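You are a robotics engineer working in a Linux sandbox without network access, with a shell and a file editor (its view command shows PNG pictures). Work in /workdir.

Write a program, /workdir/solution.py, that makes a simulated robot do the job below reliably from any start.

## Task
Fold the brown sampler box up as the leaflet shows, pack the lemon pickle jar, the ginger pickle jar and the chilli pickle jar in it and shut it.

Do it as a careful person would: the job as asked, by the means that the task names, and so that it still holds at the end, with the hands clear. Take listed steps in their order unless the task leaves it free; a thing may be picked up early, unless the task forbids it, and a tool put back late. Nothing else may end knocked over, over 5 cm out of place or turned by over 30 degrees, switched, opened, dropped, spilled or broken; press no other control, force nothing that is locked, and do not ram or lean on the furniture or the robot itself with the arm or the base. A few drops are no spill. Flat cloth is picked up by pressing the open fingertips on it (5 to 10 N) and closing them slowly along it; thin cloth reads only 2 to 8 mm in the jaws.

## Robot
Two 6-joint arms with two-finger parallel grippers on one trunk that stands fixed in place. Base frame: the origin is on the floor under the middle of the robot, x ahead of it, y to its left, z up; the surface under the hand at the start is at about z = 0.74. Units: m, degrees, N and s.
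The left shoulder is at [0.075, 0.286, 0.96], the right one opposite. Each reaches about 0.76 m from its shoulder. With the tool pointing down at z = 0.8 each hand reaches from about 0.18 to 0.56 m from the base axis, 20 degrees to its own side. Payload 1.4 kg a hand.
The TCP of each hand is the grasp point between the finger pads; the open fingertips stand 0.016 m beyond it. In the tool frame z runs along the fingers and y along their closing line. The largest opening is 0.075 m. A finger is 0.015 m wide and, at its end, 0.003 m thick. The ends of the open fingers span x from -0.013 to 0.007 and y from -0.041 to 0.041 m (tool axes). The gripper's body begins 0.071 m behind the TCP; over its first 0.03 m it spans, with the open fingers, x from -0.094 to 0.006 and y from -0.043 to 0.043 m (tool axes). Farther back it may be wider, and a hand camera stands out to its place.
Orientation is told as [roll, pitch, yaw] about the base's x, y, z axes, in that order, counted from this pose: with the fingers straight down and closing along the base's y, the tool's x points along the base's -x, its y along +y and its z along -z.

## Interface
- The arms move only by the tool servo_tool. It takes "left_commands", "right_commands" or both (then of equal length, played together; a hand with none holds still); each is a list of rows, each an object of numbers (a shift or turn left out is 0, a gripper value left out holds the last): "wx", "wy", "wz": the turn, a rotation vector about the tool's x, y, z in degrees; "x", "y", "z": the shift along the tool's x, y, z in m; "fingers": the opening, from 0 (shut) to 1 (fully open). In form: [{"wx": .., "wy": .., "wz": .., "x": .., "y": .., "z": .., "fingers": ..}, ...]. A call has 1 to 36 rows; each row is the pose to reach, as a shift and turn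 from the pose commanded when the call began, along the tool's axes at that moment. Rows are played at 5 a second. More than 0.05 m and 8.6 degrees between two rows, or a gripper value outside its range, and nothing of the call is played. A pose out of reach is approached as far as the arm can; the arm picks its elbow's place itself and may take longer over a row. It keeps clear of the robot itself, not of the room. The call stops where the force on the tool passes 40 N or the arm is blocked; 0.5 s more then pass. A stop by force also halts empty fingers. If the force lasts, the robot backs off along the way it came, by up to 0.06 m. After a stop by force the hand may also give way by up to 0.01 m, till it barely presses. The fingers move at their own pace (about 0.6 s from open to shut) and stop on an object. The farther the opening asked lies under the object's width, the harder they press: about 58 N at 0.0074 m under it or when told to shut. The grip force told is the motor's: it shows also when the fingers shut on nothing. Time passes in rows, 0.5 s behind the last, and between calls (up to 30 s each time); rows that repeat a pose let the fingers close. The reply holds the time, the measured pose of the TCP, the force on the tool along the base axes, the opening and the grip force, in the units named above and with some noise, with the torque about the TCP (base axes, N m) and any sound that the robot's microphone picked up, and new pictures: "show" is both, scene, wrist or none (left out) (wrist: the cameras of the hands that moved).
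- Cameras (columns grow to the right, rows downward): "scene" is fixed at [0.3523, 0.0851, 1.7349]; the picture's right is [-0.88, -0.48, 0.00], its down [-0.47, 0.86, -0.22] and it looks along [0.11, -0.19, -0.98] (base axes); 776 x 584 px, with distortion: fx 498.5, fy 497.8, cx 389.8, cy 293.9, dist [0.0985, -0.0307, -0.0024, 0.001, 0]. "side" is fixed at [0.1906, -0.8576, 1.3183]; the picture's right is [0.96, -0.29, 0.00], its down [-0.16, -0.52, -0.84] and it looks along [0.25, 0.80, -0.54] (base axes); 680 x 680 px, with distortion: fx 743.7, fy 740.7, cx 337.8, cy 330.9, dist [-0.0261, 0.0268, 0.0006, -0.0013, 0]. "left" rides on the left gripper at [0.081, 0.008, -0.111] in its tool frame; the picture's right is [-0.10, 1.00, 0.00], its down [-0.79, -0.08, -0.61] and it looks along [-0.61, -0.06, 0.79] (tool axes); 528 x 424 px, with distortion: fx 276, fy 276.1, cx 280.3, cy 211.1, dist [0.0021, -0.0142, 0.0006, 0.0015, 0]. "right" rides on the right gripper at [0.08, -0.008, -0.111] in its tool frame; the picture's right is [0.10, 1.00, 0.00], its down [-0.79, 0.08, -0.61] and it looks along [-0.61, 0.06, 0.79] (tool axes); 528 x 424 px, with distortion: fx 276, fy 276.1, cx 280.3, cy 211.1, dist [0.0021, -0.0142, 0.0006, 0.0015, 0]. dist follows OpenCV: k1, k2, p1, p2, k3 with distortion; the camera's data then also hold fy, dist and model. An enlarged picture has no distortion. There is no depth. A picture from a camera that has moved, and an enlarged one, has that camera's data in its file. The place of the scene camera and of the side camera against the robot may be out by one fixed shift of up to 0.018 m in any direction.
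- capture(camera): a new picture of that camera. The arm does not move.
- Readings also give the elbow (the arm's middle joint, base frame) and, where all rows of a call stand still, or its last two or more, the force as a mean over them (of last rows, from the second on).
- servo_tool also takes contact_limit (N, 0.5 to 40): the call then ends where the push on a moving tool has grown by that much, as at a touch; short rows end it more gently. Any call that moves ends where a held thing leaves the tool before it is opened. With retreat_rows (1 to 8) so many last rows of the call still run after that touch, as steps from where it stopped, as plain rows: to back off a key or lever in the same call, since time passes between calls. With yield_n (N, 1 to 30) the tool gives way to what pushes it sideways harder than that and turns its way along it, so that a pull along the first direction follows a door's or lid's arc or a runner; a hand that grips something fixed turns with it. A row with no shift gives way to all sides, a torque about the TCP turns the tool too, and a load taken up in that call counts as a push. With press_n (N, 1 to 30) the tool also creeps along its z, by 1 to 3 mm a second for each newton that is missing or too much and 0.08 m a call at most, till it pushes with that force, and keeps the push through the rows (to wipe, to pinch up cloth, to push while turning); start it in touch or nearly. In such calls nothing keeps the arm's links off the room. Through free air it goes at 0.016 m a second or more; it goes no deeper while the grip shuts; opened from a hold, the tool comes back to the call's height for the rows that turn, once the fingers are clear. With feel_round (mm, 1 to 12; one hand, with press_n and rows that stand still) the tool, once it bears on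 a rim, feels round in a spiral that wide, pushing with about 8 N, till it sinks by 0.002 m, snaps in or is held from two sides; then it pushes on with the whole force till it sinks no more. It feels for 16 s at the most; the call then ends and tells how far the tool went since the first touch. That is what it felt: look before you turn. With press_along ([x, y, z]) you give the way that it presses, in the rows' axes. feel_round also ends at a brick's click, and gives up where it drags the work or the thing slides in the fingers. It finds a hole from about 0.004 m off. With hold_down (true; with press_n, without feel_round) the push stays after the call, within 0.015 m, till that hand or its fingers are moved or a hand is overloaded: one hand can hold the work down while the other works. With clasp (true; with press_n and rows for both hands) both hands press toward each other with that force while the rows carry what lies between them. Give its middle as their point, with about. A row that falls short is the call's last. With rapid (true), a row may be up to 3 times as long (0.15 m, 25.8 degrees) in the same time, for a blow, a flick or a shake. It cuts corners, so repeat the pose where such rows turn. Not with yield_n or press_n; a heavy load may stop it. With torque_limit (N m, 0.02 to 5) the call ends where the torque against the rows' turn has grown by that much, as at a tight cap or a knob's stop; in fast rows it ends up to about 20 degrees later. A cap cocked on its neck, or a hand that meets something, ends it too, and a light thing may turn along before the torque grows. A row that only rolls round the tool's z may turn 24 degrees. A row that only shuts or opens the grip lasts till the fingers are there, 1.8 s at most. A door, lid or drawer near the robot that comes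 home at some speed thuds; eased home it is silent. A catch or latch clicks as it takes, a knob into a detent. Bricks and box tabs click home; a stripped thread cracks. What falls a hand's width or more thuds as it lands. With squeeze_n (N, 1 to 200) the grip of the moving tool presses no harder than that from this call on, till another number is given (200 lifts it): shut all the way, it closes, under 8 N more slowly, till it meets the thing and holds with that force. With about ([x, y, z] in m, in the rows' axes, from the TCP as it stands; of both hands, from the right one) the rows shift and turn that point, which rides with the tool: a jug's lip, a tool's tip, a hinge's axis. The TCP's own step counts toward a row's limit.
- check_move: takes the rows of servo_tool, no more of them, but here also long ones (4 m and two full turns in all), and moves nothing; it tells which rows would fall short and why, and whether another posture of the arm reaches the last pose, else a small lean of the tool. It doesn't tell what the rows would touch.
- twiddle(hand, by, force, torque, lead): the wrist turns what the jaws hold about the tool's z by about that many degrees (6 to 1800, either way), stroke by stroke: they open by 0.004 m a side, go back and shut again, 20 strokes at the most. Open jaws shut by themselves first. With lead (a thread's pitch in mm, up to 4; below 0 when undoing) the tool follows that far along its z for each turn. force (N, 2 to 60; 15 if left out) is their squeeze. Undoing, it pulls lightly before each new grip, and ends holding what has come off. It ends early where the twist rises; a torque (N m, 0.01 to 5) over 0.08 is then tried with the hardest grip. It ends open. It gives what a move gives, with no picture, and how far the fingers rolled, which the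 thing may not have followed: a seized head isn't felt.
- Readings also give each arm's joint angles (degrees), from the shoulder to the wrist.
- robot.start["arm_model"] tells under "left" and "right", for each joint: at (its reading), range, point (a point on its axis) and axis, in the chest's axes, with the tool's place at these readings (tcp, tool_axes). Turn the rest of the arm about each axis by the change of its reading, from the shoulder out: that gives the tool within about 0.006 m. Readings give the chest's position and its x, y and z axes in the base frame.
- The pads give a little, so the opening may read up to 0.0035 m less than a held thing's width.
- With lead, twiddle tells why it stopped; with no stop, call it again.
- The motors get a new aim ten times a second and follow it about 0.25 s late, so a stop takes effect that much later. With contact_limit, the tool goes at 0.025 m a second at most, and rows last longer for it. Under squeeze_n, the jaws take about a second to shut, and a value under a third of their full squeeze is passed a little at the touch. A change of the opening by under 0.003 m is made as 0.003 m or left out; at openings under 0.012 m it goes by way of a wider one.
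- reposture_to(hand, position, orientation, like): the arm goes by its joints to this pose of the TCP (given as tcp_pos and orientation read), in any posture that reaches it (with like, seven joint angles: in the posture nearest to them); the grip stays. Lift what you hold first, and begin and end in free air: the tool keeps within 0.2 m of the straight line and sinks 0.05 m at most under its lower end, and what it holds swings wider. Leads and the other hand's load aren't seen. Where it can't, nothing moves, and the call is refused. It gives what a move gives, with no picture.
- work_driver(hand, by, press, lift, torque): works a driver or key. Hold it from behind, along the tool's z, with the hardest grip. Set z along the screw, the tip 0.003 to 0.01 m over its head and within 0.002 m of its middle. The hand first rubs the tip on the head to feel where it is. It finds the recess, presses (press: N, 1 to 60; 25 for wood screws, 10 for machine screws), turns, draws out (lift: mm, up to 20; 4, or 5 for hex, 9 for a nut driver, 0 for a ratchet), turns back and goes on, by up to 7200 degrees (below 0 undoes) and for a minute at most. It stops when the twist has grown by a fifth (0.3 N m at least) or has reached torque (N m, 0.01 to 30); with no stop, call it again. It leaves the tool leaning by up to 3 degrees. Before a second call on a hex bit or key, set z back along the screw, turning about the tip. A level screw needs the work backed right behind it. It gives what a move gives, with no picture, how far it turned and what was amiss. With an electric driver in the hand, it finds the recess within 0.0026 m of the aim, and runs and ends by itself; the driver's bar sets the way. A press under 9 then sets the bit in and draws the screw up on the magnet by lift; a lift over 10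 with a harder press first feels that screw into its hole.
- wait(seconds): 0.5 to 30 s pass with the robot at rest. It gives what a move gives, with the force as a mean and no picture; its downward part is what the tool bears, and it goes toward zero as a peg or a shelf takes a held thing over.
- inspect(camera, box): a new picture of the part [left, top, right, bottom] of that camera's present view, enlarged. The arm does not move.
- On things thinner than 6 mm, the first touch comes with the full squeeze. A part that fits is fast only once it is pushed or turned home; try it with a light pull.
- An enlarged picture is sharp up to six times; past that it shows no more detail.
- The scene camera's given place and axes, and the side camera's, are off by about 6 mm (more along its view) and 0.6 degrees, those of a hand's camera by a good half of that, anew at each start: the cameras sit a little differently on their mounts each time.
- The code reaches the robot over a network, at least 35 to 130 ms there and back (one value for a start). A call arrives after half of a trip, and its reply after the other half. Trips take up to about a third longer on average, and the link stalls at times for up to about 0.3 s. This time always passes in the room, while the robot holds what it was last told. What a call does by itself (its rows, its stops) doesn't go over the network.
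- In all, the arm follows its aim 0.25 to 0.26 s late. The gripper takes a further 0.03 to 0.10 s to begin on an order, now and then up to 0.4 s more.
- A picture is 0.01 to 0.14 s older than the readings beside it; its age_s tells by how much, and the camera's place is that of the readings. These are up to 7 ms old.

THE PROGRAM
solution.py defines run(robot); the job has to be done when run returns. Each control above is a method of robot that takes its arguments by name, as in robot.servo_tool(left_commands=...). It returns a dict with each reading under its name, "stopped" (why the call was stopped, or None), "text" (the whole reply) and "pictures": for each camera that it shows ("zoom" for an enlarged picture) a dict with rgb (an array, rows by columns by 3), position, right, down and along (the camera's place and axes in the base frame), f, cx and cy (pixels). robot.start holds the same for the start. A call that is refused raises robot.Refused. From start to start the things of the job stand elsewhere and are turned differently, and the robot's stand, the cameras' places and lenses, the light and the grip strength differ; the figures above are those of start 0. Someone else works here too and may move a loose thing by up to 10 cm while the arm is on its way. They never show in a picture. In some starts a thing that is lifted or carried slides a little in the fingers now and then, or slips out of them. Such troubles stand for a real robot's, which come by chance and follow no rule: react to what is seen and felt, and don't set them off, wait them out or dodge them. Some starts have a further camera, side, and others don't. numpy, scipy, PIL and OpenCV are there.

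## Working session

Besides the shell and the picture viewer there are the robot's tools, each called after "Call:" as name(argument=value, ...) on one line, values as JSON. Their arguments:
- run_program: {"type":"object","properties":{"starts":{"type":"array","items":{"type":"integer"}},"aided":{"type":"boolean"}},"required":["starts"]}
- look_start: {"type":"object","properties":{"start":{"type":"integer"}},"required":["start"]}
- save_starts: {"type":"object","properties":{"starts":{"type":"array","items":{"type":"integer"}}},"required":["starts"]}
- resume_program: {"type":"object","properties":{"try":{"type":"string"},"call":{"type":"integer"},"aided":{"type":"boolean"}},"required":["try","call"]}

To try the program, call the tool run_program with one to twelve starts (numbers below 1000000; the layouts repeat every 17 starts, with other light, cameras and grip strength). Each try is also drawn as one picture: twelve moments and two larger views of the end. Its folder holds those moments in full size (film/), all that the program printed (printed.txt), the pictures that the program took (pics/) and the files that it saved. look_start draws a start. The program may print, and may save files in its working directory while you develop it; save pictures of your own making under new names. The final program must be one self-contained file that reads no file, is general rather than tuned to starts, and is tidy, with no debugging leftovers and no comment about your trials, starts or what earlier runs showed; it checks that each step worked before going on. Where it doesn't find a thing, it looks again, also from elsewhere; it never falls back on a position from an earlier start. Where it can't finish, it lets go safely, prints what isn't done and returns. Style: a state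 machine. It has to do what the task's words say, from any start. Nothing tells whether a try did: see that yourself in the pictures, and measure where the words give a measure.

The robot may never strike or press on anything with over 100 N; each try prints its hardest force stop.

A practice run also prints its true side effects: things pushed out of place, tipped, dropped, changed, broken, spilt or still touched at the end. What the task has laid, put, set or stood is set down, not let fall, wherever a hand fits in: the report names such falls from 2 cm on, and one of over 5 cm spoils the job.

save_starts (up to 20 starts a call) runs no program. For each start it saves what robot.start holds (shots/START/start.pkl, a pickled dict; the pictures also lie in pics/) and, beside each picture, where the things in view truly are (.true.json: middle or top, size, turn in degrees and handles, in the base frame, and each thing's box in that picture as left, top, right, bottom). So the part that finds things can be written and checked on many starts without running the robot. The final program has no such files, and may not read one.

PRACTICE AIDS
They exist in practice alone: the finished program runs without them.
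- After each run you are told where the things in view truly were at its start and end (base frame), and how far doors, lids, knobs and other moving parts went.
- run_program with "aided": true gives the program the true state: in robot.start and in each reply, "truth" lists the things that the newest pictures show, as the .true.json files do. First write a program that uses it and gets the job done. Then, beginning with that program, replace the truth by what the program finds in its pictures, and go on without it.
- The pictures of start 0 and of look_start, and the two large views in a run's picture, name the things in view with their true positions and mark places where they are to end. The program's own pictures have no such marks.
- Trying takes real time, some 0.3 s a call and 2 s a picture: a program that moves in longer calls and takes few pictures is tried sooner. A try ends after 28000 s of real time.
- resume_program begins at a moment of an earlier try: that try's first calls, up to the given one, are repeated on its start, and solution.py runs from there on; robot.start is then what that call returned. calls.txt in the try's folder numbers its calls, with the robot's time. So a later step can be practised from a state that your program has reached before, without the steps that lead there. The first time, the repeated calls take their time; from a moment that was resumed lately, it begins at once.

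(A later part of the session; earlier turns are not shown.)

```bash
cd /workdir; cat src/m4_hands.py
```

```text
# ---------------------------------------------------------------- moves and looks that all steps share

REST = {'left': Aim(np.array([0.27, 0.27, 0.95]), facing(0)), 'right': Aim(np.array([0.27, -0.42, 0.95]), facing(0))}

# Grips on a jar, each reaching farther than the last: the hand's pitch, and how far the fingertips pass the jar's middle.
GRIPS = ((22, 3), (30, 5), (38, 7), (45, 8), (50, 8), (55, 8), (59, 7), (59, 3))

# How a jar is moved: by which hand, in which grip, and how far the hand is swung round at the jar and at its new place.
Move = collections.namedtuple('Move', 'hand grip swing place last_swing')


def raised(aim, millimetres, opening=None):
    return Aim(aim.tip + UP * millimetres / 1000, aim.R, aim.opening if opening is None else opening)


def withdrawn(aim, millimetres, opening=None):
    return Aim(aim.tip - aim.R[:, 2] * millimetres / 1000, aim.R, aim.opening if opening is None else opening)


class Hands:
    """What the two hands can do with the box, and what they know of it."""

    def __init__(self, robot):
        self.tracker = Tracker()
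        self.rig = Rig(robot, self.tracker)
        self.arms = self.rig.arms
        self.found, self.done, self.pinching, self.failures = set(), set(), set(), collections.Counter()
        self.depth, self.pinch_radius, self.stowed, self.tipped = 0.70, 20, {}, None

    def go(self, hand, aims, **options):
        self.rig.move({hand: aims}, **options)

    def planner(self, hand, opening, without=None, load=0):
        return Planner(self.rig, hand, [self.tracker.jar(jar) for jar in LIDS if jar in self.found - {without}], self.depth, opening, load)

    def travel(self, hand, goal):
        """Goes to an aim by a way that keeps clear of everything."""
        arm = self.arms[hand]
        if arm.astray > 0.01:
            arm.command, arm.stopped = arm.reading, True
        q, margin, _ = arm.solve(goal)
        require(margin > -3, 'a pose is out of reach')
        opening = arm.width if goal.opening is None else goal.opening
        postures, cut = self.planner(hand, max(opening, arm.width)).route(q)
        require(cut < 0.15, f'the {hand} hand finds no free way')
        aims = [arm.true_pose(q, *arm.chain.forward(q)[:2])._replace(opening=goal.opening) for q in postures[:-1]]
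        self.go(hand, aims + [goal], pace=0.5 if postures[:, 2].min() < Chain.ELBOW_EASY * RAD else 1, squeeze_n=200)
        self.rig.settle(hand)

    def resting(self, hand):
        return np.linalg.norm(self.arms[hand].pose.tip - REST[hand].tip) < 0.04

    def rest(self, hand):
        if not self.resting(hand):
            self.travel(hand, REST[hand])

    def rest_both(self):
        for hand in HANDS:
            self.rest(hand)

    def view(self, camera):
        return self.rig.view(camera, self.tracker.box.point((-60, 0, 30)))

    def search(self, headings):
        """Finds the box anew in the fixed camera's picture."""
        view, tracker = self.rig.view('scene'), self.tracker
        before, found = tracker.state, []
        for place in spot_box(view.picture, tracker.eye(view), tracker.surface(), tracker.box.origin, headings):
            tracker.put(*place, 10)
            found.append(self.explain([view], 0))
            tracker.state = before
        state = max(found, key=lambda fit: fit[0])[2]
        require(state, 'the box is not to be seen')
        tracker.state = state

    def explain(self, views, slide, guesses=({},), spread=0):
        """The best fit to these views, if the box has slid by about this much: score, support and state."""
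        tracker, before, best = self.tracker, self.tracker.state, (0, 0, None)
        for guess in guesses:
            tracker.loosen(slide)
            for crease, angle in guess.items():
                tracker.expect(crease, angle, spread)
            fits = [fit for view in views if (fit := tracker.observe(view))]
            score = sum(fit['score'] for fit in fits)
            if score > best[0]:
                best = score, min(fit['quality'] for fit in fits), tracker.state
            tracker.state = before
        return best

    def locate(self, *cameras, guesses=({},), spread=9):
        """Looks at the box with these cameras, and searches for it if they do not show it where it was.
        Of several guesses at the angles of its creases, the one that leads to the best fit is taken."""
        views = [self.view(camera) for camera in cameras]
        score, quality, state = self.explain(views, 0, guesses, spread)
        if quality < 0.66:
            slid = self.explain(views, 15, guesses, spread)
            if slid[0] > 1.3 * score + 0.5 and slid[1] > 0.6:
                state = slid[2]
        if state is None:
            if 'scene' not in cameras:
                return self.locate('scene', *cameras, guesses=guesses, spread=spread)
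            self.search(self.tracker.heading + np.arange(-40, 41, 5))
            state = self.explain(views, 0, guesses, spread)[2]
        self.tracker.state = state or self.tracker.state
        for jar, place in self.stowed.items():
            self.tracker.put_jar(jar, self.tracker.box.point(place), 4)
        if 'scene' in cameras and self.slope() < 85:
            self.notice_moved_jars(views[cameras.index('scene')])

    def find_leaflet(self):
        """Sees where the leaflet stands. Until then the hands keep away from the whole far side of the table."""
        views = [self.rig.view('scene')]
        for azimuth in (-50, -35):
            if not self.tracker.leaflet:
                self.travel('left', Aim(np.array([0.35, -0.02, 1.02]), facing(azimuth, 50), 75))
                views.append(self.rig.view('left'))
                self.tracker.leaflet = spot_leaflet([(view.picture, self.tracker.eye(view)) for view in views])
        self.rest('left')

    def slope(self):
        return self.tracker.angle('back') + self.tracker.angle('lid')

    def measure(self, crease, angles, *cameras):
        """The angle of a crease that has been worked and should now be near one of these angles."""
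        self.locate(*cameras, guesses=[{crease: angle} for angle in angles])
        return self.tracker.angle(crease)

    def approach(self, hand, goal, *cameras):
        """Goes to goal() and looks, until that place holds still."""
        for _ in range(3):
            aim = goal()
            self.travel(hand, aim)
            self.locate(*cameras, hand)
            if np.linalg.norm(goal().tip - aim.tip) < 0.015:
                return
        raise Trouble('the box does not stay where it was seen')

    def pinch(self, hand, aim, thinnest, thickest, what):
        self.go(hand, [aim._replace(opening=0)] * 4, squeeze_n=200)
        if self.arms[hand].grip < 30:
            self.go(hand, [Aim(opening=0)])
        require(thinnest < self.arms[hand].width < thickest, f'{what} is not in the jaws')

    def hold_down(self, hand, u, v, pitch):
        """Pins the blank to the table with the shut fingertips."""
        def aim():
            tip = self.tracker.box.point((u, v, 3))
            return Aim(tip, facing(self.arms[hand].radial(tip), pitch), 0)

        self.approach(hand, lambda: raised(aim(), 60))
        self.go(hand, [raised(aim(), z) for z in (25, 12, 6, 2)] + [aim()._replace(force=-UP * n) for n in (4, 8, 8)])
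        level = raised(aim(), (self.arms[hand].pose.tip - aim().tip)[2] * 1000)
        self.go(hand, [level._replace(force=-UP * n) for n in (12, 18)])

    def lift_off(self, hand):
        self.go(hand, [raised(self.arms[hand].pose, z) for z in (10, 70)])

    def side(self, s, u=0):
        return self.tracker.box.crease((u, s * 81.5, HALF), (0, s, 0), (-1, 0, 0))

    def front(self, v=0):
        return self.tracker.box.crease((86.5, v, HALF), (1, 0, 0), ALONG)

    def on_far_wall(self, angle, opening, radius=20, force=None):
        return self.side(-1, -42).astride(angle, opening, radius, 24, force)

    def press_far_wall(self, angle, newtons):
        """Keeps the pinched far wall at an angle and the tray pressed on the table."""
        self.go('right', [self.on_far_wall(angle, 0, self.pinch_radius, -UP * min(newtons, 7))] * 2, pace=0.3)
        if newtons > 7:
            self.pinch_radius = np.linalg.norm(self.side(-1).local(self.arms['right'].pose.tip)[::2])
            self.go('right', [self.on_far_wall(angle, 0, self.pinch_radius, -UP * newtons)])
        self.tracker.expect('far wall', angle, 2)

    def on_roll(self, v, z, opening, pitch, lean=90):
        return self.front(v).jaws((-3.5, 0, z - HALF), lean, opening, pitch)

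    def take_far_wall(self):
        if 'right' not in self.pinching:
            self.approach('right', lambda: self.on_far_wall(self.tracker.angle('far wall'), 40, 90))
            aim = self.on_far_wall(self.tracker.angle('far wall'), 40)
            self.go('right', [aim])
            self.pinch('right', aim, 1, 4.5, 'the far wall')
            self.pinching.add('right')
            self.pinch_radius = np.linalg.norm(self.side(-1).local(self.arms['right'].pose.tip)[::2])

    def take_front_wall(self):
        if 'left' not in self.pinching:
            self.approach('left', lambda: self.on_roll(10, 85, 40, 35))
            self.go('left', [self.on_roll(10, 12, 40, 35)])
            self.pinch('left', self.on_roll(10, 12, 0, 35), 7.5, 12, 'the front wall')
            self.pinching.add('left')

    def let_go(self, hand):
        """Opens the jaws off the wall that they pinch and draws them back."""
        if hand in self.pinching:
            pose = self.arms[hand].pose._replace(opening=28)
            self.go(hand, [pose] * 3 + [withdrawn(pose, 25), raised(withdrawn(pose, 25), 50)], squeeze_n=200)
            self.pinching.discard(hand)
            self.tracker.loosen(2)

    def grip_on_box(self, hand):
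        """A function that gives the hand's aim for a frame of the box that it holds."""
        box, grip = self.tracker.box, self.arms[hand].pose
        return lambda to: Aim(to.point(box.local(grip.tip)), to.axes @ box.axes.T @ grip.R)

    def way_to(self, place):
        return np.linspace((*self.tracker.box.origin[:2], self.tracker.heading), place, 7)

    def swept(self, *places):
        """The points of the table that the box passes over on its way to these places, with room to fold and to hold it."""
        u, v, _ = self.tracker.outline.cloud.T
        needed = self.tracker.outline.cloud[(u < 135) & (np.abs(v) < 105) | ('front wall' not in self.done)]
        return cKDTree(np.vstack([lying(*at).point(needed)[:, :2] for place in places for at in self.way_to(place)]))

    def carry(self, hand, place):
        """Slides the box, which the hand has pinched, to another place and presses it flat there."""
        for tolerance in (5, 9):
            if self.misplaced(place, tolerance):
                require(not self.jars_near(self.swept(place), 0.02), 'a jar stands in the way')
                aim_for = self.grip_on_box(hand)
                aims = [raised(aim_for(lying(*at)), 2) for at in self.way_to(place)]
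                self.go(hand, aims + [raised(aims[-1], -2)._replace(force=-UP * n) for n in (0, 5, 8, 8, 3)], pace=0.5)
                self.tracker.put(*place, 4)
                self.locate('scene', hand)

    def misplaced(self, place, tolerance):
        return np.abs((self.way_to(place)[0] - place) / (0.001, 0.001, 0.4)).max() > tolerance

    # ---- jars

    def jars_near(self, points, distance):
        return [jar for jar in LIDS if jar not in self.done and points.query(self.tracker.jar(jar)[:2])[0] < distance]

    def notice_moved_jars(self, view):
        for jar in self.found - self.done:
            seen = spot_lid(view.picture, self.tracker.eye(view), jar)
            if seen and seen[1] < CLEAR_LID and np.linalg.norm((seen[0] - self.tracker.jar(jar))[:2]) > 0.025:
                self.tracker.put_jar(jar, seen[0], 10)

    def see_jars(self, camera):
        view = self.rig.view(camera)
        self.tracker.observe(view)
        seen = {jar for jar in LIDS if self.tracker.sight(view, jar)}
        self.found |= seen
        return seen

    def look_out(self, hand, place):
        """Brings the hand's camera to where it has this place in view, and tells the jars that it sees."""
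        arm = self.arms[hand]
        azimuth, distance = arm.radial(place), np.linalg.norm((place - arm.chain.points[0])[:2])
        low = Aim(place - rot(UP, azimuth)[:, 0] * max(distance - 0.57, 0.01), facing(azimuth, np.clip((distance - 0.38) * 160, 10, 30)), 75)
        planner = self.planner(hand, 75)
        self.travel(hand, max((raised(low, z) for z in (110, 150, 190, 230)), key=lambda aim: min(planner.rate([aim], ignore=('arm', 'elbow')), 18)))
        return self.see_jars(hand)

    def find_jars(self, wanted):
        missing = set(wanted) - self.see_jars('scene')
        for hand, x, y in (('left', 0.55, 0.1), ('right', 0.58, -0.08), ('left', 0.42, -0.05), ('right', 0.4, -0.3)):
            if missing:
                missing -= self.look_out(hand, np.array([x, y, TABLE]))
                self.rest(hand)
        require(not missing, 'not to be seen: the jar of ' + ' and '.join(sorted(missing)))
        self.depth = max([self.depth] + [self.tracker.jar(jar)[:2].sum() + 0.035 for jar in wanted])

    def jar_aim(self, hand, place, grip, swing, opening=68):
        """The fingertips astride a jar; the flatter the hand, the higher, so that its camera clears the table."""
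        (c, s), azimuth = cs(grip[0]), self.arms[hand].radial(place) + swing
        height = np.clip(23 + 90 * s - 138 * c, 11, 34)
        return Aim(place + rot(UP, azimuth) @ (grip[1], 0, height) / 1000, facing(azimuth, grip[0]), opening)

    def grasps(self, jar):
        """Ways to take a jar, the best first: merit, hand, grip and swing."""
        place, options = self.tracker.jar(jar), []
        for hand in HANDS:
            planner = self.planner(hand, 68, jar)
            for (rank, grip), swing in itertools.product(enumerate(GRIPS), (0, 25, -25)):
                aim = self.jar_aim(hand, place, grip, swing)
                room = planner.rate([self.above(aim), aim], ignore=('table', 'arm'))
                if room > -5:
                    options.append((min(room, 12) - 2.2 * rank - 0.1 * abs(swing) + 3 * (hand == 'left'), hand, grip, swing))
        return sorted(options, reverse=True)

    @staticmethod
    def above(aim):
        return raised(withdrawn(aim, 30), 55 - 30 * -aim.R[2, 2])

    def plan_move(self, jar, targets, least=0):
        """The best way to bring a jar to one of the targets (places, with the hand's azimuth there or None)."""
        for _, hand, grip, swing in self.grasps(jar):
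            planner = self.planner(hand, 56, jar)
            for place, azimuth in targets:
                if np.linalg.norm((place - self.arms[hand].chain.points[0])[:2]) < 0.51 + grip[0] / 250:
                    for to in (0, 25, -25) if azimuth is None else (azimuth - self.arms[hand].radial(place),):
                        aim = self.jar_aim(hand, place, grip, to)
                        if planner.rate([aim, raised(aim, 66)], ignore=('table', 'wall', 'arm')) > least:
                            return Move(hand, grip, swing, place, to)
        return None

    def look_at_jar(self, hand, jar):
        """Looks at a jar with the hand that is to move it; tells whether it stands where it was seen before."""
        place = self.tracker.jar(jar)
        self.rest(HANDS[1 - HANDS.index(hand)])
        if jar not in self.look_out(hand, place):
            self.rest(hand)
            self.find_jars([jar])
            return False
        return np.linalg.norm(self.tracker.jar(jar) - place) < 0.02

    def pick(self, jar, move):
        """Grips a jar as planned; tells whether it did, which it does not if the jar turns out to stand elsewhere."""
        hand = move.hand
        if not self.look_at_jar(hand, jar):
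            return False
        place = self.tracker.jar(jar)
        above = self.above(self.jar_aim(hand, place, move.grip, move.swing, 75))
        self.travel(hand, above)
        self.tracker.put_jar(jar, place, 10)
        if jar not in self.see_jars(hand) and self.look_at_jar(hand, jar):
            self.travel(hand, above)
        if np.linalg.norm(self.tracker.jar(jar) - place) > 0.02:
            return False
        aim = self.jar_aim(hand, self.tracker.jar(jar), move.grip, move.swing)
        self.go(hand, [self.above(aim), withdrawn(aim, 15), aim], pace=0.5)
        self.pinch(hand, aim, 38, 47, f'the {jar} jar')
        return True

    def set_down(self, jar, move, pocket=None):
        """Carries a gripped jar upright, no higher than it must, and stands it at the planned place or in a pocket of the box."""
        def between(k, height):
            swing = move.swing + (move.last_swing - move.swing) * k
            return raised(self.jar_aim(hand, begin + (move.place - begin) * k, move.grip, swing, 0), height)

        hand, begin, shares = move.hand, self.tracker.jar(jar), np.linspace(0, 1, 15)
        planner, aims, height = self.planner(hand, 46, jar, 0.024), [], 15
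        for k, then in zip(shares, shares[1:]):
            height = next((h for h in (15, 54) if h >= height and planner.rate([between(then, h)], ignore=('table', 'wall', 'elbow')) > 11), 68)
            aims += [between(k, height)]
        self.go(hand, aims + [between(1, height)], pace=0.5, holding=True)
        if pocket:
            self.tracker.loosen(1)
            self.locate('scene', hand)
            move = move._replace(place=self.tracker.box.point(pocket))
        self.go(hand, [between(1, z) for z in (height, height, 12, 5, 1, -1, -1)], pace=0.6, holding=True)
        require(self.arms[hand].width > 38, f'the {jar} jar slipped out of the jaws')
        self.tracker.put_jar(jar, move.place, 4)
        aim = between(1, 0)._replace(opening=54)
        self.go(hand, [aim] * 3 + [raised(aim, 25), raised(withdrawn(aim, 15), 70)])
        self.see_jars(hand)

    def nudging(self, hand, jar, beyond, pushed):
        """The shut fingers on their side, at arm's length, with their straight edge against a jar that they have pushed this far."""
        shoulder, place, side = self.arms[hand].chain.points[0], self.tracker.jar(jar), 1 if hand == 'right' else -1
        distance = np.linalg.norm((place - shoulder)[:2])
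        axes = rot(UP, self.arms[hand].radial(place) + side * (pushed - 28) / 1000 / distance / RAD)
        tip = np.r_[shoulder[:2], TABLE + 0.021] + axes[:, 0] * (distance + beyond / 1000)
        return Aim(tip, frame(axes @ way(-19), axes[:, 1] * side), 0)

    def nudge_jar(self, jar):
        """Pushes a jar that is too far off for a grip sideways, towards the other arm."""
        ways = []
        for hand in HANDS:
            self.look_at_jar(hand, jar)
        for hand, beyond, far in itertools.product(HANDS, range(16, -5, -2), (60, 40, 25)):
            aims = [self.nudging(hand, jar, beyond, pushed) for pushed in (-18, 20, far)]
            room = self.planner(hand, 0, jar).rate(aims + [raised(aims[0], 45)], ignore=('table', 'arm', 'elbow'))
            if room > 0:
                ways.append((min(room, 15) / 2 + beyond + far / 10, hand, beyond, far))
        require(ways, f'the {jar} jar is out of reach')
        _, hand, beyond, far = max(ways)
        aims = [self.nudging(hand, jar, beyond, pushed) for pushed in [-18] * 2 + steps(-18, far, 4) + [far - 16] * 2]
        self.rest(HANDS[1 - HANDS.index(hand)])
        self.travel(hand, raised(aims[0], 45))
        self.go(hand, [raised(aims[0], 15)] + aims + [raised(aims[-1], 45)], pace=0.5)
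        self.tracker.put_jar(jar, aims[-3].tip + aims[-3].R[:, 0] * 0.028, 15)

    def shift_jar(self, jar, keep_clear):
        """Stands a jar at the nearest free place within easy reach that keeps clear of these points."""
        if not self.grasps(jar):
            return self.nudge_jar(jar)
        begin, others = self.tracker.jar(jar), [self.tracker.jar(other) for other in LIDS if other != jar]
        spots = [np.array([(a + b) / 2, (a - b) / 2, TABLE]) for a in np.arange(self.depth, 0.5, -0.02) for b in np.arange(0.33, 0.68, 0.02)]
        spots = [spot for spot in spots if keep_clear.query(spot[:2])[0] > 0.038 and np.linalg.norm(spot - others, axis=1).min() > 0.052
                 and min(np.linalg.norm((spot - arm.chain.points[0])[:2]) for arm in self.arms.values()) < 0.645]
        spots.sort(key=lambda spot: np.linalg.norm(spot - begin) + 8 * max(0.075 - np.linalg.norm(spot - others, axis=1).min(), 0))
        move = self.plan_move(jar, [(spot, None) for spot in spots[:30]])
        require(move, f'there is no way to move the {jar} jar')
        if self.pick(jar, move):
            self.set_down(jar, move)
```

```bash
cd /workdir; cat src/m6_run.py; cat src/dev.py
```

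```text
    # ---- the machine

    def free_hand(self, hand):
        """Lets go of whatever the hand holds, without dropping it, and draws the hand back."""
        arm = self.arms[hand]
        if arm.grip > 8 and 38 < arm.width < 45 and arm.pose.tip[2] > TABLE + 0.02:
            with contextlib.suppress(Trouble):
                self.go(hand, [raised(arm.pose, 11 - (arm.pose.tip[2] - TABLE) * 1000)], contact_limit=12)
        pose = arm.pose._replace(opening=min(arm.width + 14, 75) if arm.width > 1 else 0)
        if not self.resting(hand):
            for aims in ([pose] * 3, [withdrawn(pose, 30)], [raised(withdrawn(pose, 30), 50)]):
                with contextlib.suppress(Trouble):
                    self.go(hand, aims, squeeze_n=200)
        self.pinching.discard(hand)

    def free_hands(self):
        self.free_hand('right')
        with contextlib.suppress(Trouble):
            self.level_tray()
        self.free_hand('left')
        for hand in ('right', 'left', 'right'):
            with contextlib.suppress(Trouble):
                self.rest(hand)

    def recover(self):
        """With the hands clear, looks at how things stand, and strikes off what has come undone."""
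        self.free_hands()
        if not self.found:
            return self.survey
        tracker = self.tracker
        tracker.loosen(10, **{name: 4 if name in self.done & {'flap', 'near wing', 'far wing'} else 10 for name in NAMES[1:] if tracker.angle(name) > 10})
        if self.done.issuperset(LIDS):
            self.travel('left', self.at_front(115, 120, 60, 60))
            self.look_at_lid()
            self.done.discard('flap in the tray')
            if self.slope() > 168:
                self.done.add('flap in the tray')
                return self.press_lid
        else:
            self.look_round()
        self.done -= {name for name, least in LEAST.items() if tracker.angle(name) < least - 8 and ('ear' not in name or tracker.angle('front') < 20)}
        return self.clear_table

    def look_round(self):
        """Finds the box again, with the fixed camera and with each hand above it, and sees whether a fold has come undone."""
        guesses = [{}]
        if 'front wall' not in self.done:
            guesses += [{name: angle} for name in self.done if 'ear' in name.split() for angle in (90, 55, 10)]
        if 'front wall' not in self.done and 'far front ear' in self.done:
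            guesses += [dict(front=a, top=b / 2, inner=b / 2) for a, b in ((2, 2), (25, 15), (48, 50), (50, 95), (88, 95), (88, 170))]
        self.locate('scene', guesses=guesses)
        for hand in HANDS:
            tip = self.tracker.box.point((40, 0, 160))
            tip[:2] = np.clip(tip[:2], (0.34, -0.07), (0.42, 0.05))
            with contextlib.suppress(Trouble):
                self.travel(hand, Aim(tip, facing(self.arms[hand].radial(tip), 15), 75))
            self.locate(hand, 'scene', guesses=guesses)
            self.rest(hand)

    def work(self, state):
        """Runs the states. After a step that went wrong it recovers and goes on with the first step that is not done."""
        visits = collections.Counter()
        while state and max(self.failures.values(), default=0) < 5:
            visits[state.__name__] += 1
            try:
                require(visits[state.__name__] < 25, 'no headway')
                state = state()
            except Trouble as trouble:
                print(f'{state.__name__}: {trouble}')
                self.failures[state.__name__] += 1
                state = self.recover
        if state:
            self.free_hands()
            print('Not done:', ', '.join(part + ' jar' * (part in LIDS) for _, parts in STEPS for part in parts if part not in self.done))
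        else:
            print('The box is folded, packed and shut.')


def run(robot):
    job = Job(robot)
    job.work(job.survey)


# ================================================================ development harness
import builtins, pickle, glob, os, time as _time, traceback, inspect as _ins
np.set_printoptions(precision=0, suppress=True, linewidth=200)
_log, _trace = open('log.txt', 'w'), open('trace.txt', 'w')
def print(*a): builtins.print(*a, file=_log, flush=True)
TRUE = {'front wall': 'front', 'wall top': 'top', 'inner wall': 'inner', 'back wall': 'back', 'lid': 'lid', 'lid flap': 'flap'}
for _a, _b in (('left', 'far'), ('right', 'near')):
    TRUE.update({_a + ' side': _b + ' wall', _a + ' front ear': _b + ' front ear', _a + ' back ear': _b + ' back ear', _a + ' lid wing': _b + ' wing'})
def short(n): return ''.join(w[0] for w in n.split()[:-1]).upper() + n.split()[-1][:3 if ' ' not in n else 2]
class Proxy:
    def __init__(s, robot): s.robot, s.start, s.n, s.last, s.truth, s.Refused = robot, robot.start, 0, robot.start, {}, robot.Refused
    def __getattr__(s, name):
        def call(**k):
            r = getattr(s.robot, name)(**k); s.n += 1
            if 'time' in r: s.last = r
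            if name in ('capture', 'inspect') and 'truth' in r: s.truth = {t['name']: t for t in r['truth']}
            odd = [l for l in r['text'].split('\n') if not l.startswith(('left_', 'right_', 'chest', 'time', 'head pan', 'left joints', 'right joints', 'stops so far'))]
            if name != 'servo_tool': odd = [l for l in odd if 'heard' in l or 'stopped' in l]
            if odd: print('   !', where(), ' | '.join(odd).replace('out of reach, approached as far as the arm can', 'OOR').replace('; the commanded pose is now the measured one', '').replace(' (the readings are from after the stop)', '')[:200])
            return r
        return call
def where():
    f = _ins.currentframe(); out = []
    while f:
        if hasattr(Job, f.f_code.co_name) and f.f_code.co_name not in ('go', 'look', 'locate', 'work', 'see_jars', 'explain', 'measure', 'look_at_lid'): out.append('%s:%d' % (f.f_code.co_name, f.f_lineno))
        f = f.f_back
    return out[0].split(':')[0] + '<' + out[1] if len(out) > 1 and hasattr(Hands, out[0].split(':')[0]) else out[0] if out else ''
class D: troubles = 0; job = None; k = 0; state = ''; quiet = False
def overlay(view, fit, text):
    tr, p = D.job.tracker, view.picture; im = p.rgb[:, :, ::-1].copy(); eye = tr.eye(view)
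    panel, flat = tr.outline.visible(tr.x[6:20], tr.box.local(eye.origin))[:2]; Rs, ts = unfold(tr.x[6:20])
    X = eye.local(tr.box.point(np.einsum('nij,nj->ni', Rs[panel], flat) + ts[panel])) / 1000
    for uv in np.clip(p.pixels(X[X[:, 2] > .03]), -99, 9999): cv2.circle(im, (int(uv[0] * 4), int(uv[1] * 4)), 4, (0, 255, 0) if fit else (0, 0, 255), -1, cv2.LINE_AA, 2)
    im = cv2.resize(im, (528, int(im.shape[0] * 528 / im.shape[1])), interpolation=cv2.INTER_AREA)[:424]
    cv2.putText(im, text, (3, 36), 0, .6, (0, 255, 255), 1, cv2.LINE_AA); cv2.imwrite('a%03d.png' % D.k, im); D.k += 1
def compare():
    tr, T = D.job.tracker, D.job.rig.robot.truth; out = ''
    for n, m in TRUE.items():
        t = T.get('brown sampler box ' + n)
        if t and (abs(t['now'] - D.seen.get(m, (0, 0))[0]) > 2 or abs(tr.angle(m) - t['now'] - D.seen.get(m, (0, 0))[1]) > 2.5):
            out += ' %s=%.0f%+.0f' % (short(m), t['now'], tr.angle(m) - t['now']); D.seen[m] = t['now'], tr.angle(m) - t['now']
    b = T.get('brown sampler box')
    if b:
        e = np.r_[(tr.x[:2] - b['centre'][:2]) * 1000, tr.heading - b['yaw'] + 90]; at = np.r_[np.array(b['centre'][:2]) * 1000, b['yaw'] - 90, b['tilt']]
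        if np.abs(at - D.seen.get('at', 0)).max() > 2.5: out += ' box(%.0f %.0f %.0f t%.0f)' % tuple(at); D.seen['at'] = at
        if np.abs(e - D.seen.get('e', 0)).max() > 2: out += ' err(%.0f %.0f %.1f)' % tuple(e); D.seen['e'] = e
    return out
D.seen = {}; Tracker.SOURCE['side'] = slice(20, 26)
_observe, _move = Tracker.observe, Rig.move
def observe(tr, view):
    fit = _observe(tr, view); text = where()
    if text.startswith('search') or D.quiet: return fit
    s = 'NONE' if fit is None else 's%.2f z%.0f' % (np.average(fit['support'], weights=fit['weight']), fit['surprise']); c = compare()
    if c or fit is None or fit['surprise'] > 20 or D.state in WATCH: print('  a%d %s %s %s%s' % (D.k, view.camera[0].upper(), text, s, c))
    overlay(view, fit, text); return fit
def move(rig, ways, *a, **k):
    try: _move(rig, ways, *a, **k)
    finally:
        B = rig.tracker.box
        for h in ways:
            arm = rig.arms[h]
            builtins.print('%d %s %s tip%s F%s |%.0f| w%.1f g%.0f' % (rig.robot.n, where(), h[0], B.local(arm.pose.tip), arm.force @ B.axes, np.linalg.norm(arm.force), arm.width, arm.grip), file=_trace, flush=True)
        if D.state in WATCH and not where().startswith('travel'):
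            B = rig.tracker.box
            for h in ways:
                arm = rig.arms[h]; extra = ''
                if WATCH[D.state]:
                    cam = WATCH[D.state] if WATCH[D.state] != 'hand' else h; extra = 'a%d' % D.k
                    x, P, post = rig.tracker.x.copy(), rig.tracker.P.copy(), dict(rig.tracker.posture)
                    overlay(rig.view(cam, None if cam == 'side' else B.point((-40, 0, 30)), .2), None, where()); extra += compare()
                    rig.tracker.x, rig.tracker.P, rig.tracker.posture = x, P, post
                print('    %s %s tip%s F%s w%.1f g%.0f %s' % (where(), h[0], B.local(arm.pose.tip), arm.force @ B.axes, arm.width, arm.grip, extra))
_locate, _explain = Hands.locate, Hands.explain
def explain(job, views, slide, *a):
    r = _explain(job, views, slide, *a); D.tried.append('%d:%.1f/%.2f' % (slide, *r[:2])); return r
def locate(job, *cameras, guesses=({},), **k):
    tr = job.tracker; views = {c: job.view(c) for c in cameras}; crease = list(guesses[0])
    job.view, D.quiet, D.tried, ok = (lambda c: views.get(c) or Hands.view(job, c)), True, [], None
    try: _locate(job, *cameras, guesses=guesses, **k); ok = True
    finally:
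        D.quiet = False; job.__dict__.pop('view', 0); c = compare(); text = where()
        if c or len(D.tried) > 1 or crease or D.state in WATCH:
            print('  a%d %s %s %s%s%s' % (D.k, ''.join(c[0].upper() for c in cameras), text, ' '.join(D.tried), ''.join(' [%s %.0f]' % (short(n), tr.angle(n)) for n in crease), c))
        for v in views.values(): overlay(v, ok, text)
D.tried = []
Tracker.observe, Rig.move, Hands.locate, Hands.explain = observe, move, locate, explain
def run(robot):
    proxy = Proxy(robot)
    if robot.start['time'] > .5:
        num = os.getcwd().split('start')[-1]; best = None
        for f in sorted(glob.glob('/workdir/runs/*_start%s/snap*.pkl' % num)):
            n, state, last, blob = pickle.load(open(f, 'rb'))
            d = abs(last['time'] - robot.start['time']) * .002 + sum(np.linalg.norm(np.array(last[h + '_tcp_pos']) - robot.start[h + '_tcp_pos']) for h in HANDS)
            if state != 'exp' and (best is None or d <= best[0]): best = d, f, n, state, blob
        print('resumed', round(best[0], 4), best[1]); proxy.n, state = best[2:4]
        job = Job.__new__(Job); job.rig = Rig.__new__(Rig); job.tracker = Tracker(); blob = pickle.loads(best[4])
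        job.tipped = None; job.stowed = {}; job.failures = collections.Counter(); job.__dict__.update(blob['job']); job.tracker.__dict__.update(blob['tracker']); job.rig.__dict__.update(blob['rig'])
        job.rig.robot, job.rig.tracker = proxy, job.tracker; job.arms = job.rig.arms = {}
        for h, d in blob['arms'].items():
            arm = job.arms[h] = Arm.__new__(Arm); arm.__dict__.update(d); arm.tracker = job.tracker
            arm.chain = Chain.__new__(Chain); arm.chain.__dict__.update(d['chain'])
            if not hasattr(arm, 'joints'): arm.read(robot.start); arm.stopped = True; arm.chain.limits = arm.chain.limits + np.array([1, -1]) * RAD; arm.chain.limits[2, 0] = Chain.ELBOW_STRAIGHT * RAD
        for arm in job.arms.values(): arm.chain.limits[2, 0] = Chain.ELBOW_STRAIGHT * RAD
        state = FROM or {'shut': 'lower_lid'}.get(state, state)
    else: job, state = Job(proxy), 'survey'
    D.job = job
    def wrapped(name):
        method = getattr(job, name)
        def state():
            D.state = name
            blob = dict(job={k: v for k, v in job.__dict__.items() if k not in ('rig', 'tracker', 'arms') and not callable(v)},
                        tracker={k: v for k, v in job.tracker.__dict__.items() if k != 'outline'},
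                        rig={k: v for k, v in job.rig.__dict__.items() if k not in ('robot', 'tracker', 'arms')},
                        arms={h: {k: (v.__dict__ if k == 'chain' else v) for k, v in a.__dict__.items() if k != 'tracker'} for h, a in job.arms.items()})
            pickle.dump((proxy.n, name, {k: v for k, v in proxy.last.items() if k != 'pictures'}, pickle.dumps(blob)), open('snap%03d.pkl' % proxy.n, 'wb'))
            print('== %s call %d t%.0f cpu%.0f' % (name, proxy.n, proxy.last['time'], _time.process_time()))
            if name == 'clear_table' and not D.seen.get('leaf'): D.seen['leaf'] = 1; print('   ! leaflet', job.tracker.leaflet and np.array(job.tracker.leaflet) * (1000, 1000, 1))
            if name == STOP: raise SystemExit
            try: return method()
            except Trouble as t:
                tb = [f for f in traceback.extract_tb(t.__traceback__) if hasattr(Job, f.name)]
                print('TROUBLE', t, [(f.name, f.lineno) for f in tb])
                post = dict(job.tracker.posture), job.tracker.state
                for cam in ('scene', 'left', 'right'): overlay(job.rig.view(cam, job.tracker.box.point((0, 0, 30)), .3), None, 'TROUBLE')
                job.tracker.posture, job.tracker.state = post; print('  a%d-%d %s' % (D.k - 3, D.k - 1, compare())); D.troubles += 1
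                if D.troubles > RECOVER * 3: raise SystemExit
                raise
        state.__name__ = name
        return state
    for name in STATES: setattr(job, name, wrapped(name))
    try: job.work(getattr(job, state))
    except SystemExit: pass
    except Exception: print(traceback.format_exc()[-900:])
    print('END call %d t%.0f cpu%.0f' % (proxy.n, proxy.last['time'], _time.process_time()))
STATES = 'survey clear_table pull_blank side_walls claw_wall pinch_wall bend_wall back_ears front_ears roll_front lock_front back_wall crease_lid wings flap pack lower_lid tuck_flap press_lid inspect recover'.split()
WATCH, STOP, FROM, RECOVER = {}, None, None, True
```

```bash
cd /workdir; cat src/m5_job.py | head -330
```

```text
# ---------------------------------------------------------------- the job

# Where the box is worked on (x, y, heading), so that both arms reach the part in hand.
CLAW_PLACE = (0.395, -0.12, 46)
EAR_PLACE = (0.402, -0.05, 55)
FRONT_EAR_PLACE = (0.385, -0.04, 55)
ROLL_PLACE = (0.335, -0.125, 53)
TIP_PLACE = (0.41, -0.03, 48)
LID_PLACE = (0.415, -0.03, 60)
WING_PLACE = (0.418, -0.02, 51)
SHUT_PLACE = (0.396, -0.028, 75)

# The steps of the job in their order: the state that begins each, and what it gets done.
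STEPS = (('side_walls', ('far wall', 'near wall')), ('back_ears', ('near back ear', 'far back ear')),
         ('front_ears', ('near front ear', 'far front ear')), ('roll_front', ('front wall',)), ('back_wall', ('back wall',)),
         ('crease_lid', ('lid crease',)), ('wings', ('near wing', 'far wing')), ('flap', ('flap',)), ('pack', tuple(LIDS)),
         ('lower_lid', ('flap in the tray',)), ('press_lid', ('shut lid',)))

# The least angles at which the creases have to stay for the later steps.
LEAST = {'near back ear': 84, 'far back ear': 84, 'near front ear': 62, 'far front ear': 70, 'near wing': 86, 'far wing': 86, 'flap': 52}

TABLE_EDGE = 0.3
POCKETS = ((22, -40, 3), (-38, -6, 3), (25, 21, 3))


class Job(Hands):
    """The state machine: each state does one step, checks it and names the next state."""

    def survey(self):
        self.rest_both()
        self.search(np.arange(-180, 180, 5))
        self.see_jars('scene')
        for hand, views in (('right', ((40, 0, 35), (20, 20, -35))), ('left', ((60, 20, 35), (90, 30, -35)))):
            for u, v, lean in views:
                tip = self.tracker.box.point((u, v, 130))
                tip[:2] = np.clip(tip[:2], (0.34, -0.07), (0.42, 0.05))
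                R = facing(self.arms[hand].radial(tip), 15) @ rot([1, 0, 0], lean * 0.6) @ rot(UP, lean)
                self.travel(hand, Aim(tip, R, 75))
                self.see_jars(hand)
            self.rest(hand)
        self.find_leaflet()
        return self.clear_table

    def clear_table(self):
        """Moves those jars aside that stand where the box is going to be worked on."""
        places = (SHUT_PLACE,) if 'flap' in self.done else (TIP_PLACE, LID_PLACE, WING_PLACE, SHUT_PLACE) if 'front wall' in self.done \
            else (CLAW_PLACE, EAR_PLACE, ROLL_PLACE)
        if loose := [jar for jar in LIDS if jar not in self.done]:
            self.find_jars(loose)
            swept = self.swept(*places)
            if in_the_way := self.jars_near(swept, 0.031):
                for jar in sorted(in_the_way, key=lambda jar: -self.tracker.jar(jar)[:2].sum()):
                    self.shift_jar(jar, swept)
                self.rest_both()
                return self.clear_table
        return self.next_step()

    def next_step(self):
        return next(getattr(self, state) for state, parts in STEPS if not self.done.issuperset(parts))

    # ---- side walls

    def side_walls(self):
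        """Chooses a wall that is still to be raised, and the place on it where the right hand has most room."""
        todo = [s for s in (-1, 1) if SIDES[s] + ' wall' not in self.done]
        if not todo:
            return self.next_step()
        if todo == [1]:
            self.place_tray(CLAW_PLACE)
        planner, options = self.planner('right', 74), []
        for top, u, s in itertools.product((145, 135), (0, -25, 25, -50, 50), todo):
            crease, lean = self.side(s, u), min(top, 138) if s > 0 else top
            aims = [crease.finger(np.array([-14, 0, z]), 87, 74) for z in (45, 0)] + [self.clawing(crease, np.zeros(3), lean + 3, 45, 27)]
            x, y, _ = crease.point((60, 0, 0))
            room = min(25, planner.rate(aims, ignore=('table', 'card')), (x - y - TABLE_EDGE) * 707)
            options.append((room - (145 - top) + self.tracker.angle(SIDES[s] + ' wall'), s, u, lean))
        room, *self.hook = max(options, key=lambda option: option[0])
        if room < 0 and len(todo) == 2 or room < -30 and todo == [-1]:
            return self.pull_blank
        require(room > -30, 'the side wall is out of reach')
        return self.claw_wall

    def pull_blank(self):
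        """Draws the flat blank closer, with both fingertips on the table behind its far edge or its front edge."""
        def behind(pitch, gap, z, newtons=0):
            tip = self.tracker.box.point(np.add(edge, np.multiply(outward, gap)) + UP * z)
            return Aim(tip, facing(bearing(self.tracker.box.axes @ outward), pitch), 75, -UP * newtons)

        offset = self.tracker.box.local(lying(*EAR_PLACE).origin)
        edge, outward = min((((-72, -131, 0), (0, -1, 0)), ((192.6, 0, 0), (1, 0, 0))), key=lambda option: offset @ option[1])
        stroke = np.clip(-offset @ outward, 30, 130)
        ways = [(hand, pitch) for pitch in (10, 20, 30, 40) for hand in ('right', 'left') if self.planner(hand, 75).rate(
            [behind(pitch, 24, 60), behind(pitch, 24, 0), behind(pitch, -stroke, 0)], ignore=('table', 'card', 'leaflet', 'arm')) > 3]
        require(ways, 'the blank is out of reach')
        hand, pitch = ways[0]
        self.approach(hand, lambda: behind(pitch, 18, 60), 'scene')
        self.go(hand, [behind(pitch, 18, z) for z in (25, 12, 6, 2)] + [behind(pitch, 18, 1, 4)] * 2)
        level = self.tracker.box.local(self.arms[hand].pose.tip)[2]
        self.go(hand, [behind(pitch, gap, level, 3) for gap in steps(18, 6 - stroke, 6)] + [behind(pitch, 10 - stroke, z) for z in (level, 15, 70)])
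        self.tracker.put(*self.tracker.box.point(np.multiply(outward, -stroke))[:2], self.tracker.heading, 12)
        self.locate('scene', hand)
        self.rest(hand)
        return self.clear_table

    @staticmethod
    def clawing(crease, tip, lean, gap, newtons):
        """The jaws shut on a wall's width, the inner finger pressed into the crease; less so, once the wall has risen."""
        k = ramp(lean, 105, 140)
        return crease.finger(tip, lean, gap, gap - 8, force=-way(90 + 14 * k) * newtons * (1 - 0.2 * k))

    def over_wall(self, x, z, gap, newtons=0, pitch=0):
        """The jaws upright across the chosen side wall, told by the inner fingertip."""
        return self.side(*self.hook[:2]).finger(np.array([x, 0, z]), 86.5, gap, pitch=pitch, force=-UP * newtons)._replace(at=None)

    def claw_wall(self):
        """One finger stands in the crease, the other hooks the wall's edge, and the hand leans inward.
        The wall keeps half of that bend, so that it takes a few strokes."""
        def inner_tip():
            return crease.local(arm.pose.tip) - way(86.5 - 90) * arm.width / 2

        (s, u, top), arm = self.hook, self.arms['right']
        wall = SIDES[s] + ' wall'
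        self.approach('right', lambda: self.over_wall(-14, 45, 73.5, pitch=8), *(['scene'] if self.tracker.angle(wall) < 15 else []))
        crease, angle = self.side(s, u), self.tracker.angle(wall)
        if angle > 36:
            return self.pinch_wall
        self.go('right', [self.over_wall(-14, z, 73.5, pitch=z / 6) for z in (25, 12, 6, 3)] + [self.over_wall(-14, 2, 73.5, n) for n in (5, 10, 10)])
        level = inner_tip()[2]
        newtons, span = 27 - 5 * ramp(angle, 5, 25) - self.failures['claw_wall'], 49.5 * cs(angle)[0]
        self.go('right', [self.over_wall(-10, level, 61.5, 12)] + [self.over_wall(-3, level, 49.5, n) for n in (12, 12, newtons, newtons)])
        newtons -= np.clip(arm.force[2] - newtons + 2, 0, 12)
        self.go('right', [self.over_wall(-3, level, 49.5, newtons)])
        self.tracker.loosen(2, **{wall: 15})
        self.go('right', [Aim(opening=gap) for gap in steps(49.5, span - 10, 3.5) + [span - 10] for _ in range(3)], squeeze_n=24)
        width, tip = arm.width, inner_tip()
        self.go('right', [self.clawing(crease, tip, lean, width, newtons) for lean in [88.5] + steps(88.5, top, 6) + [top] * 2])
        self.go('right', [crease.finger(tip, top, 57.5, force=-UP * 10)] * 2 + [crease.finger(tip + UP * 5, top, 59.5)]
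                + [crease.finger(tip + (-9, 0, 8), lean, 68) for lean in steps(top, 86.5)] + [self.over_wall(-14, 45, 73.5, pitch=8)], squeeze_n=200)
        self.measure(wall, (angle / 2 + 28, angle, 72), 'right')
        return self.claw_wall

    def pinch_wall(self):
        """The jaws rise with the edge of the steep wall while they close, which turns it upright between them."""
        wall = SIDES[self.hook[0]] + ' wall'
        self.go('right', [self.over_wall(*at, pitch=16) for at in ((-14, 20, 73.5), (-14, 7, 73.5), (-8, 6, 55))])
        self.go('right', [self.over_wall(*at, pitch=16) for at in ((-5, 6, 45), (-4, 12, 34), (-3, 16, 24), (-3, 18, 15), (-3, 18, 8))], pace=0.15)
        self.pinch('right', self.side(*self.hook[:2]).astride(88, 0, 16, 16), 1, 4.5, f'the {wall}')
        self.tracker.expect(wall, 86, 3)
        self.tracker.loosen(4)
        self.locate('right')
        self.carry('right', CLAW_PLACE if self.hook[0] < 0 and 'near wall' not in self.done else EAR_PLACE)
        return self.bend_wall

    def bend_wall(self):
        """Bends the pinched wall far enough inward that it stays up."""
        def astride(angle, opening, radius=16):
            return crease.astride(angle, opening, radius, 16)

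        s = self.hook[0]
        wall, crease = SIDES[s] + ' wall', self.side(s, self.tracker.box.local(self.arms['right'].pose.tip)[0])
        self.go('right', [astride(angle, 0) for angle in steps(88, 145)])
        self.rig.wait(15)
        require(self.arms['right'].width > 1, f'the {wall} slipped out of the jaws')
        self.go('right', [astride(angle, 0) for angle in steps(145, 82)] + [astride(82, 30, radius) for radius in (17, 25, 85)])
        self.tracker.loosen(4)
        require(self.measure(wall, (76, 45), 'right', 'scene') > 60, f'the {wall} does not stay up')
        self.done.add(wall)
        return self.side_walls

    # ---- ears

    def back_ears(self):
        self.place_tray(EAR_PLACE)
        self.rest('right')
        self.hold_down('left', 165, 20, 25)
        for s in SIDES:
            self.fold_ear('right', f'{SIDES[s]} back ear', lambda: self.back_ear_aims(s))
        self.lift_off('left')
        return self.front_ears

    def place_tray(self, place):
        """Brings the tray back to its place, should it have slid away."""
        if self.misplaced(place, 11):
            self.take_far_wall()
            self.carry('right', place)
            self.let_go('right')

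    def front_ears(self):
        self.rest('left')
        self.take_far_wall()
        self.carry('right', FRONT_EAR_PLACE)
        self.press_far_wall(84, 12)
        self.fold_ear('left', 'near front ear', self.near_front_ear_aims)
        self.fold_ear('left', 'far front ear', self.far_front_ear_aims)
        self.press_far_wall(84, 0)
        return self.roll_front

    def fold_ear(self, hand, ear, aims):
        if ear not in self.done:
            self.approach(hand, lambda: aims()[0])
            self.go(hand, aims())
            self.tracker.loosen(2, **{ear.split()[0] + ' wall': 6})
            require(self.measure(ear, (90, 75, 45, 10), *HANDS, 'scene') > LEAST[ear], f'the {ear} does not stay in')
            self.done.add(ear)

    def at_ear(self, s, end, along, inside, height=26, gap=0, lean=86, pitch=0, yaw=0, push=(0, 0)):
        """The inner fingertip, told from the hinge of an ear at the back (end -1) or the front (end 1)."""
        wall, crease, beyond = self.tracker.angle(SIDES[s] + ' wall'), self.side(s, end * 83.2), ALONG * -end
        inward, (c, n) = way(wall + 90), cs(pitch)
        tip = way(wall) * height + inward * inside + beyond * along
        aim = crease.aim(tip, -way(lean) * c - ALONG * n, rot(np.cross(beyond, inward), yaw) @ ALONG, gap, beyond * push[0] + inward * push[1], tip)
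        return aim._replace(tip=aim.tip + aim.R[:, 1] * np.sign(aim.R[:, 1] @ crease.axes[:, 0]) * gap / 2000)

    def back_ear_aims(self, s):
        """One finger sweeps the ear round and squeezes it against the side wall, which the other finger backs.
        The hand leans away from the ear at first, so that it pushes low down and does not tip the wall over."""
        def sweep(angle, height=26):
            c, n = cs(angle)
            return self.at_ear(s, -1, 45 * c + 12 * ramp(angle, 50, 100), np.interp(angle, (70, 150), (45, 40)) * n - 5 * c, height,
                               np.interp(angle, (20, 75, 100, 150), (0, 58, 57, 36)), np.interp(angle, (-20, 15, 30, 80), (82, 67, 67, 86)),
                               np.interp(angle, (20, 80), (10 - 10 * s, 28)), np.interp(angle, (10, 45, 60, 100), (22, 48, 48, 0)), np.array([-n, c]) * 2.5 * ramp(angle, 0, 60))

        def astride(along, inside, gap, pitch=28, height=24):
            return self.at_ear(s, -1, along, inside, height, gap, pitch=pitch)

        return [sweep(-20, 75), sweep(-20, 45)] + [sweep(angle) for angle in [-20] + steps(-20, 150, 10)] \
            + [astride(-30, 20, 32), astride(-41, 12, 24)] + [astride(-41, 4.5, 6)._replace(opening=0)] * 5 \
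            + [astride(-41, 14, 26)] * 2 + [astride(-41, 14, 26, 25, 55), astride(-35, 14, 26, 15, 80)]

    def near_front_ear_aims(self):
        def sweep(angle, height=26):
            c, n = cs(angle)
            inside = 43 * n - 5 * c
            return self.at_ear(1, 1, 44 * c + 8 * ramp(angle, 0, 70), inside, height, max(0, inside + 12), np.interp(angle, (30, 110), (60, 86)),
                               10 - 6 * ramp(angle, 0, 70), 0, np.array([-n, c]) * 2.5 * ramp(angle, 0, 60))

        return [sweep(-20, 75), sweep(-20, 45)] + [sweep(angle) for angle in [-20] + steps(-20, 140, 10) + [140] * 4] \
            + [self.at_ear(1, 1, -27, 30, height, 42, pitch=pitch) for height, pitch in ((26, 4), (50, 8), (75, 14))]

    def far_front_ear_aims(self):
        """The shut fingers draw the ear in and press it against its wall, which the other hand holds."""
        def sweep(angle, height=28):
            c, n = cs(angle)
            crease = self.front(-84 + 46 * n - 14 * max(c, 0) + 9 * ramp(angle, 100, 150))
            return crease.jaws((46 * c - 3.3, 0, height), 75, 0, np.interp(angle, (0, 90, 140), (32, 26, 33)), np.array([-n, c, 0]) * 3 * ramp(angle, 0, 60))

        return [sweep(-15, 80), sweep(-15, 50)] + [sweep(angle) for angle in [-15] + steps(-15, 165, 10) + [165] * 4 + steps(165, 115)] + [sweep(115, 85)]

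    # ---- front wall

    def get_under_front(self):
        """Sets the near wall upright; then the right hand lifts the tray so that the left fingers get under the front wall."""
        def beside(angle, up=0):
            return self.side(1, 45).jaws(way(angle) * 38 + way(angle - 90) * 5 + UP * up, np.interp(angle, (40, 86), (72, 83)), 0)

        def low(u, z):
            return self.front(25).jaws((u - 86.5, 0, z - HALF), 47, 0, 18)

        self.approach('left', lambda: beside(40, 45))
        self.go('left', [beside(40)] + [beside(angle) for angle in steps(40, 96) + [96] * 3 + steps(96, 55, 3)] + [beside(40), beside(40, 45)])
        self.tracker.expect('near wall', 73, 4)
        self.approach('left', lambda: low(205, 70))
        grip = self.arms['right'].pose
        self.go('right', [raised(grip, 26)._replace(R=rot(self.tracker.box.axes[:, 1], -6) @ grip.R)], pace=0.25)
        self.go('left', [low(212, 40), low(210, 11), low(168, 9)])
        self.go('right', [raised(grip, 12)], pace=0.3)

    def roll_front(self):
        """One left finger raises the front wall and rolls the inner wall over the ears; the other backs the front wall.
        The inner wall is rocked on the way, which lets an ear that it has caught creep back into its place."""
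        def behind(front, roll, closing=0):
            """The inner finger behind the inner wall, with the front wall at one angle and the roll at another."""
            radius = 23 + 10 * max(ramp(front, 55, 90), ramp(roll, 22, 60)) + 8 * ramp(roll, 130, 155)
            tip = way(front) * 49.1 + way(front + roll / 2) * 6.9 + way(front + roll) * radius + way(front + roll - 90) * 3
            lean, gap = np.interp(closing, (90, 135, 158), (60, 85, 91)), np.interp(closing, (90, 135, 158), (60, 41, 28))
            return self.front(25).finger(tip, lean - 13 * ramp(roll, 22, 10), gap * ramp(roll, 22, 72), pitch=16)

        self.take_far_wall()
        self.carry('right', ROLL_PLACE)
        front, roll = self.tracker.angle('front'), min(90, self.tracker.angle('top') + self.tracker.angle('inner'))
        if front < 20:
            self.get_under_front()
            front, roll = 5, 10
        else:
            entry = behind(front - 8, roll - 12)
            self.travel('left', withdrawn(entry, 60))
            self.go('left', [entry])
        self.press_far_wall(76, 15)
        self.go('left', [behind(a, max(roll, 10 + a * 0.13)) for a in steps(front, 90, 7)])
        self.press_far_wall(88, 15)
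        self.go('left', [behind(90, a) for a in steps(max(roll, 22), 90) + [100, 112, 112, 100, 88, 88] * 4])
        self.go('left', [behind(90, a, a) for a in steps(84, 152, 6)])
        for _ in range(3):
            if self.arms['left'].width > 10.8:
                self.go('left', [behind(90, 158, 158)] * 3 + [self.on_roll(25, z, opening, 16, lean) for z, opening, lean in ((10, 18, 90), (11, 10, 88))]
                        + [self.on_roll(25, 12, 0, 16, 87)] * 4)
        require(7.5 < self.arms['left'].width < 11.5, 'the front wall does not roll shut')
        self.pinching.add('left')
        for name, angle in (('front', 90), ('top', 64), ('inner', 116), ('near wall', 89), ('far wall', 89), ('near front ear', 90), ('far front ear', 90)):
            self.tracker.expect(name, angle, 2)
        self.locate('left')
        self.go('left', [self.on_roll(25, 20, 13, 16)] * 2)
        for newtons in (8, 8, 8, 12, 18):
            self.go('left', [self.on_roll(42, 20, 13, 35)] * 2, squeeze_n=200)
            for squeeze in (200, newtons):
                self.go('left', [self.on_roll(42, 20, 0, 35)] * 5, squeeze_n=squeeze)
            if self.arms['left'].width < 9.6 and self.arms['left'].grip < newtons + 6:
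                break
        self.press_far_wall(88, 0)
        self.let_go('right')
        return self.lock_front

    def on_top(self, u, v, z, newtons=0, lean=(0, 0.1)):
        return self.tracker.box.aim((u, v, z), (*lean, -1), (-1, 0, 0), 0, -UP * newtons)

    def lock_front(self):
        """The left hand keeps the roll together while the right fingertips press its tabs into the slots."""
        def on_top(z, newtons=0):
            return self.on_top(81.5, -48, z, newtons)

        self.approach('right', lambda: on_top(85))
        self.rig.heard = ''
        self.go('right', [on_top(z) for z in (66, 60, 56)] + [on_top(53, n) for n in (4, 8, 12)])
        for newtons in (18, 23, 27, 29, 31, 31, 33, 33):
            if 'click' not in self.rig.heard:
                self.go('right', [on_top(52, newtons - 2), on_top(52, newtons)])
                self.rig.wait(2)
        self.go('right', [on_top(55), on_top(100)])
        require('click' in self.rig.heard, 'the tabs did not click into their slots')
        self.done.add('front wall')
```

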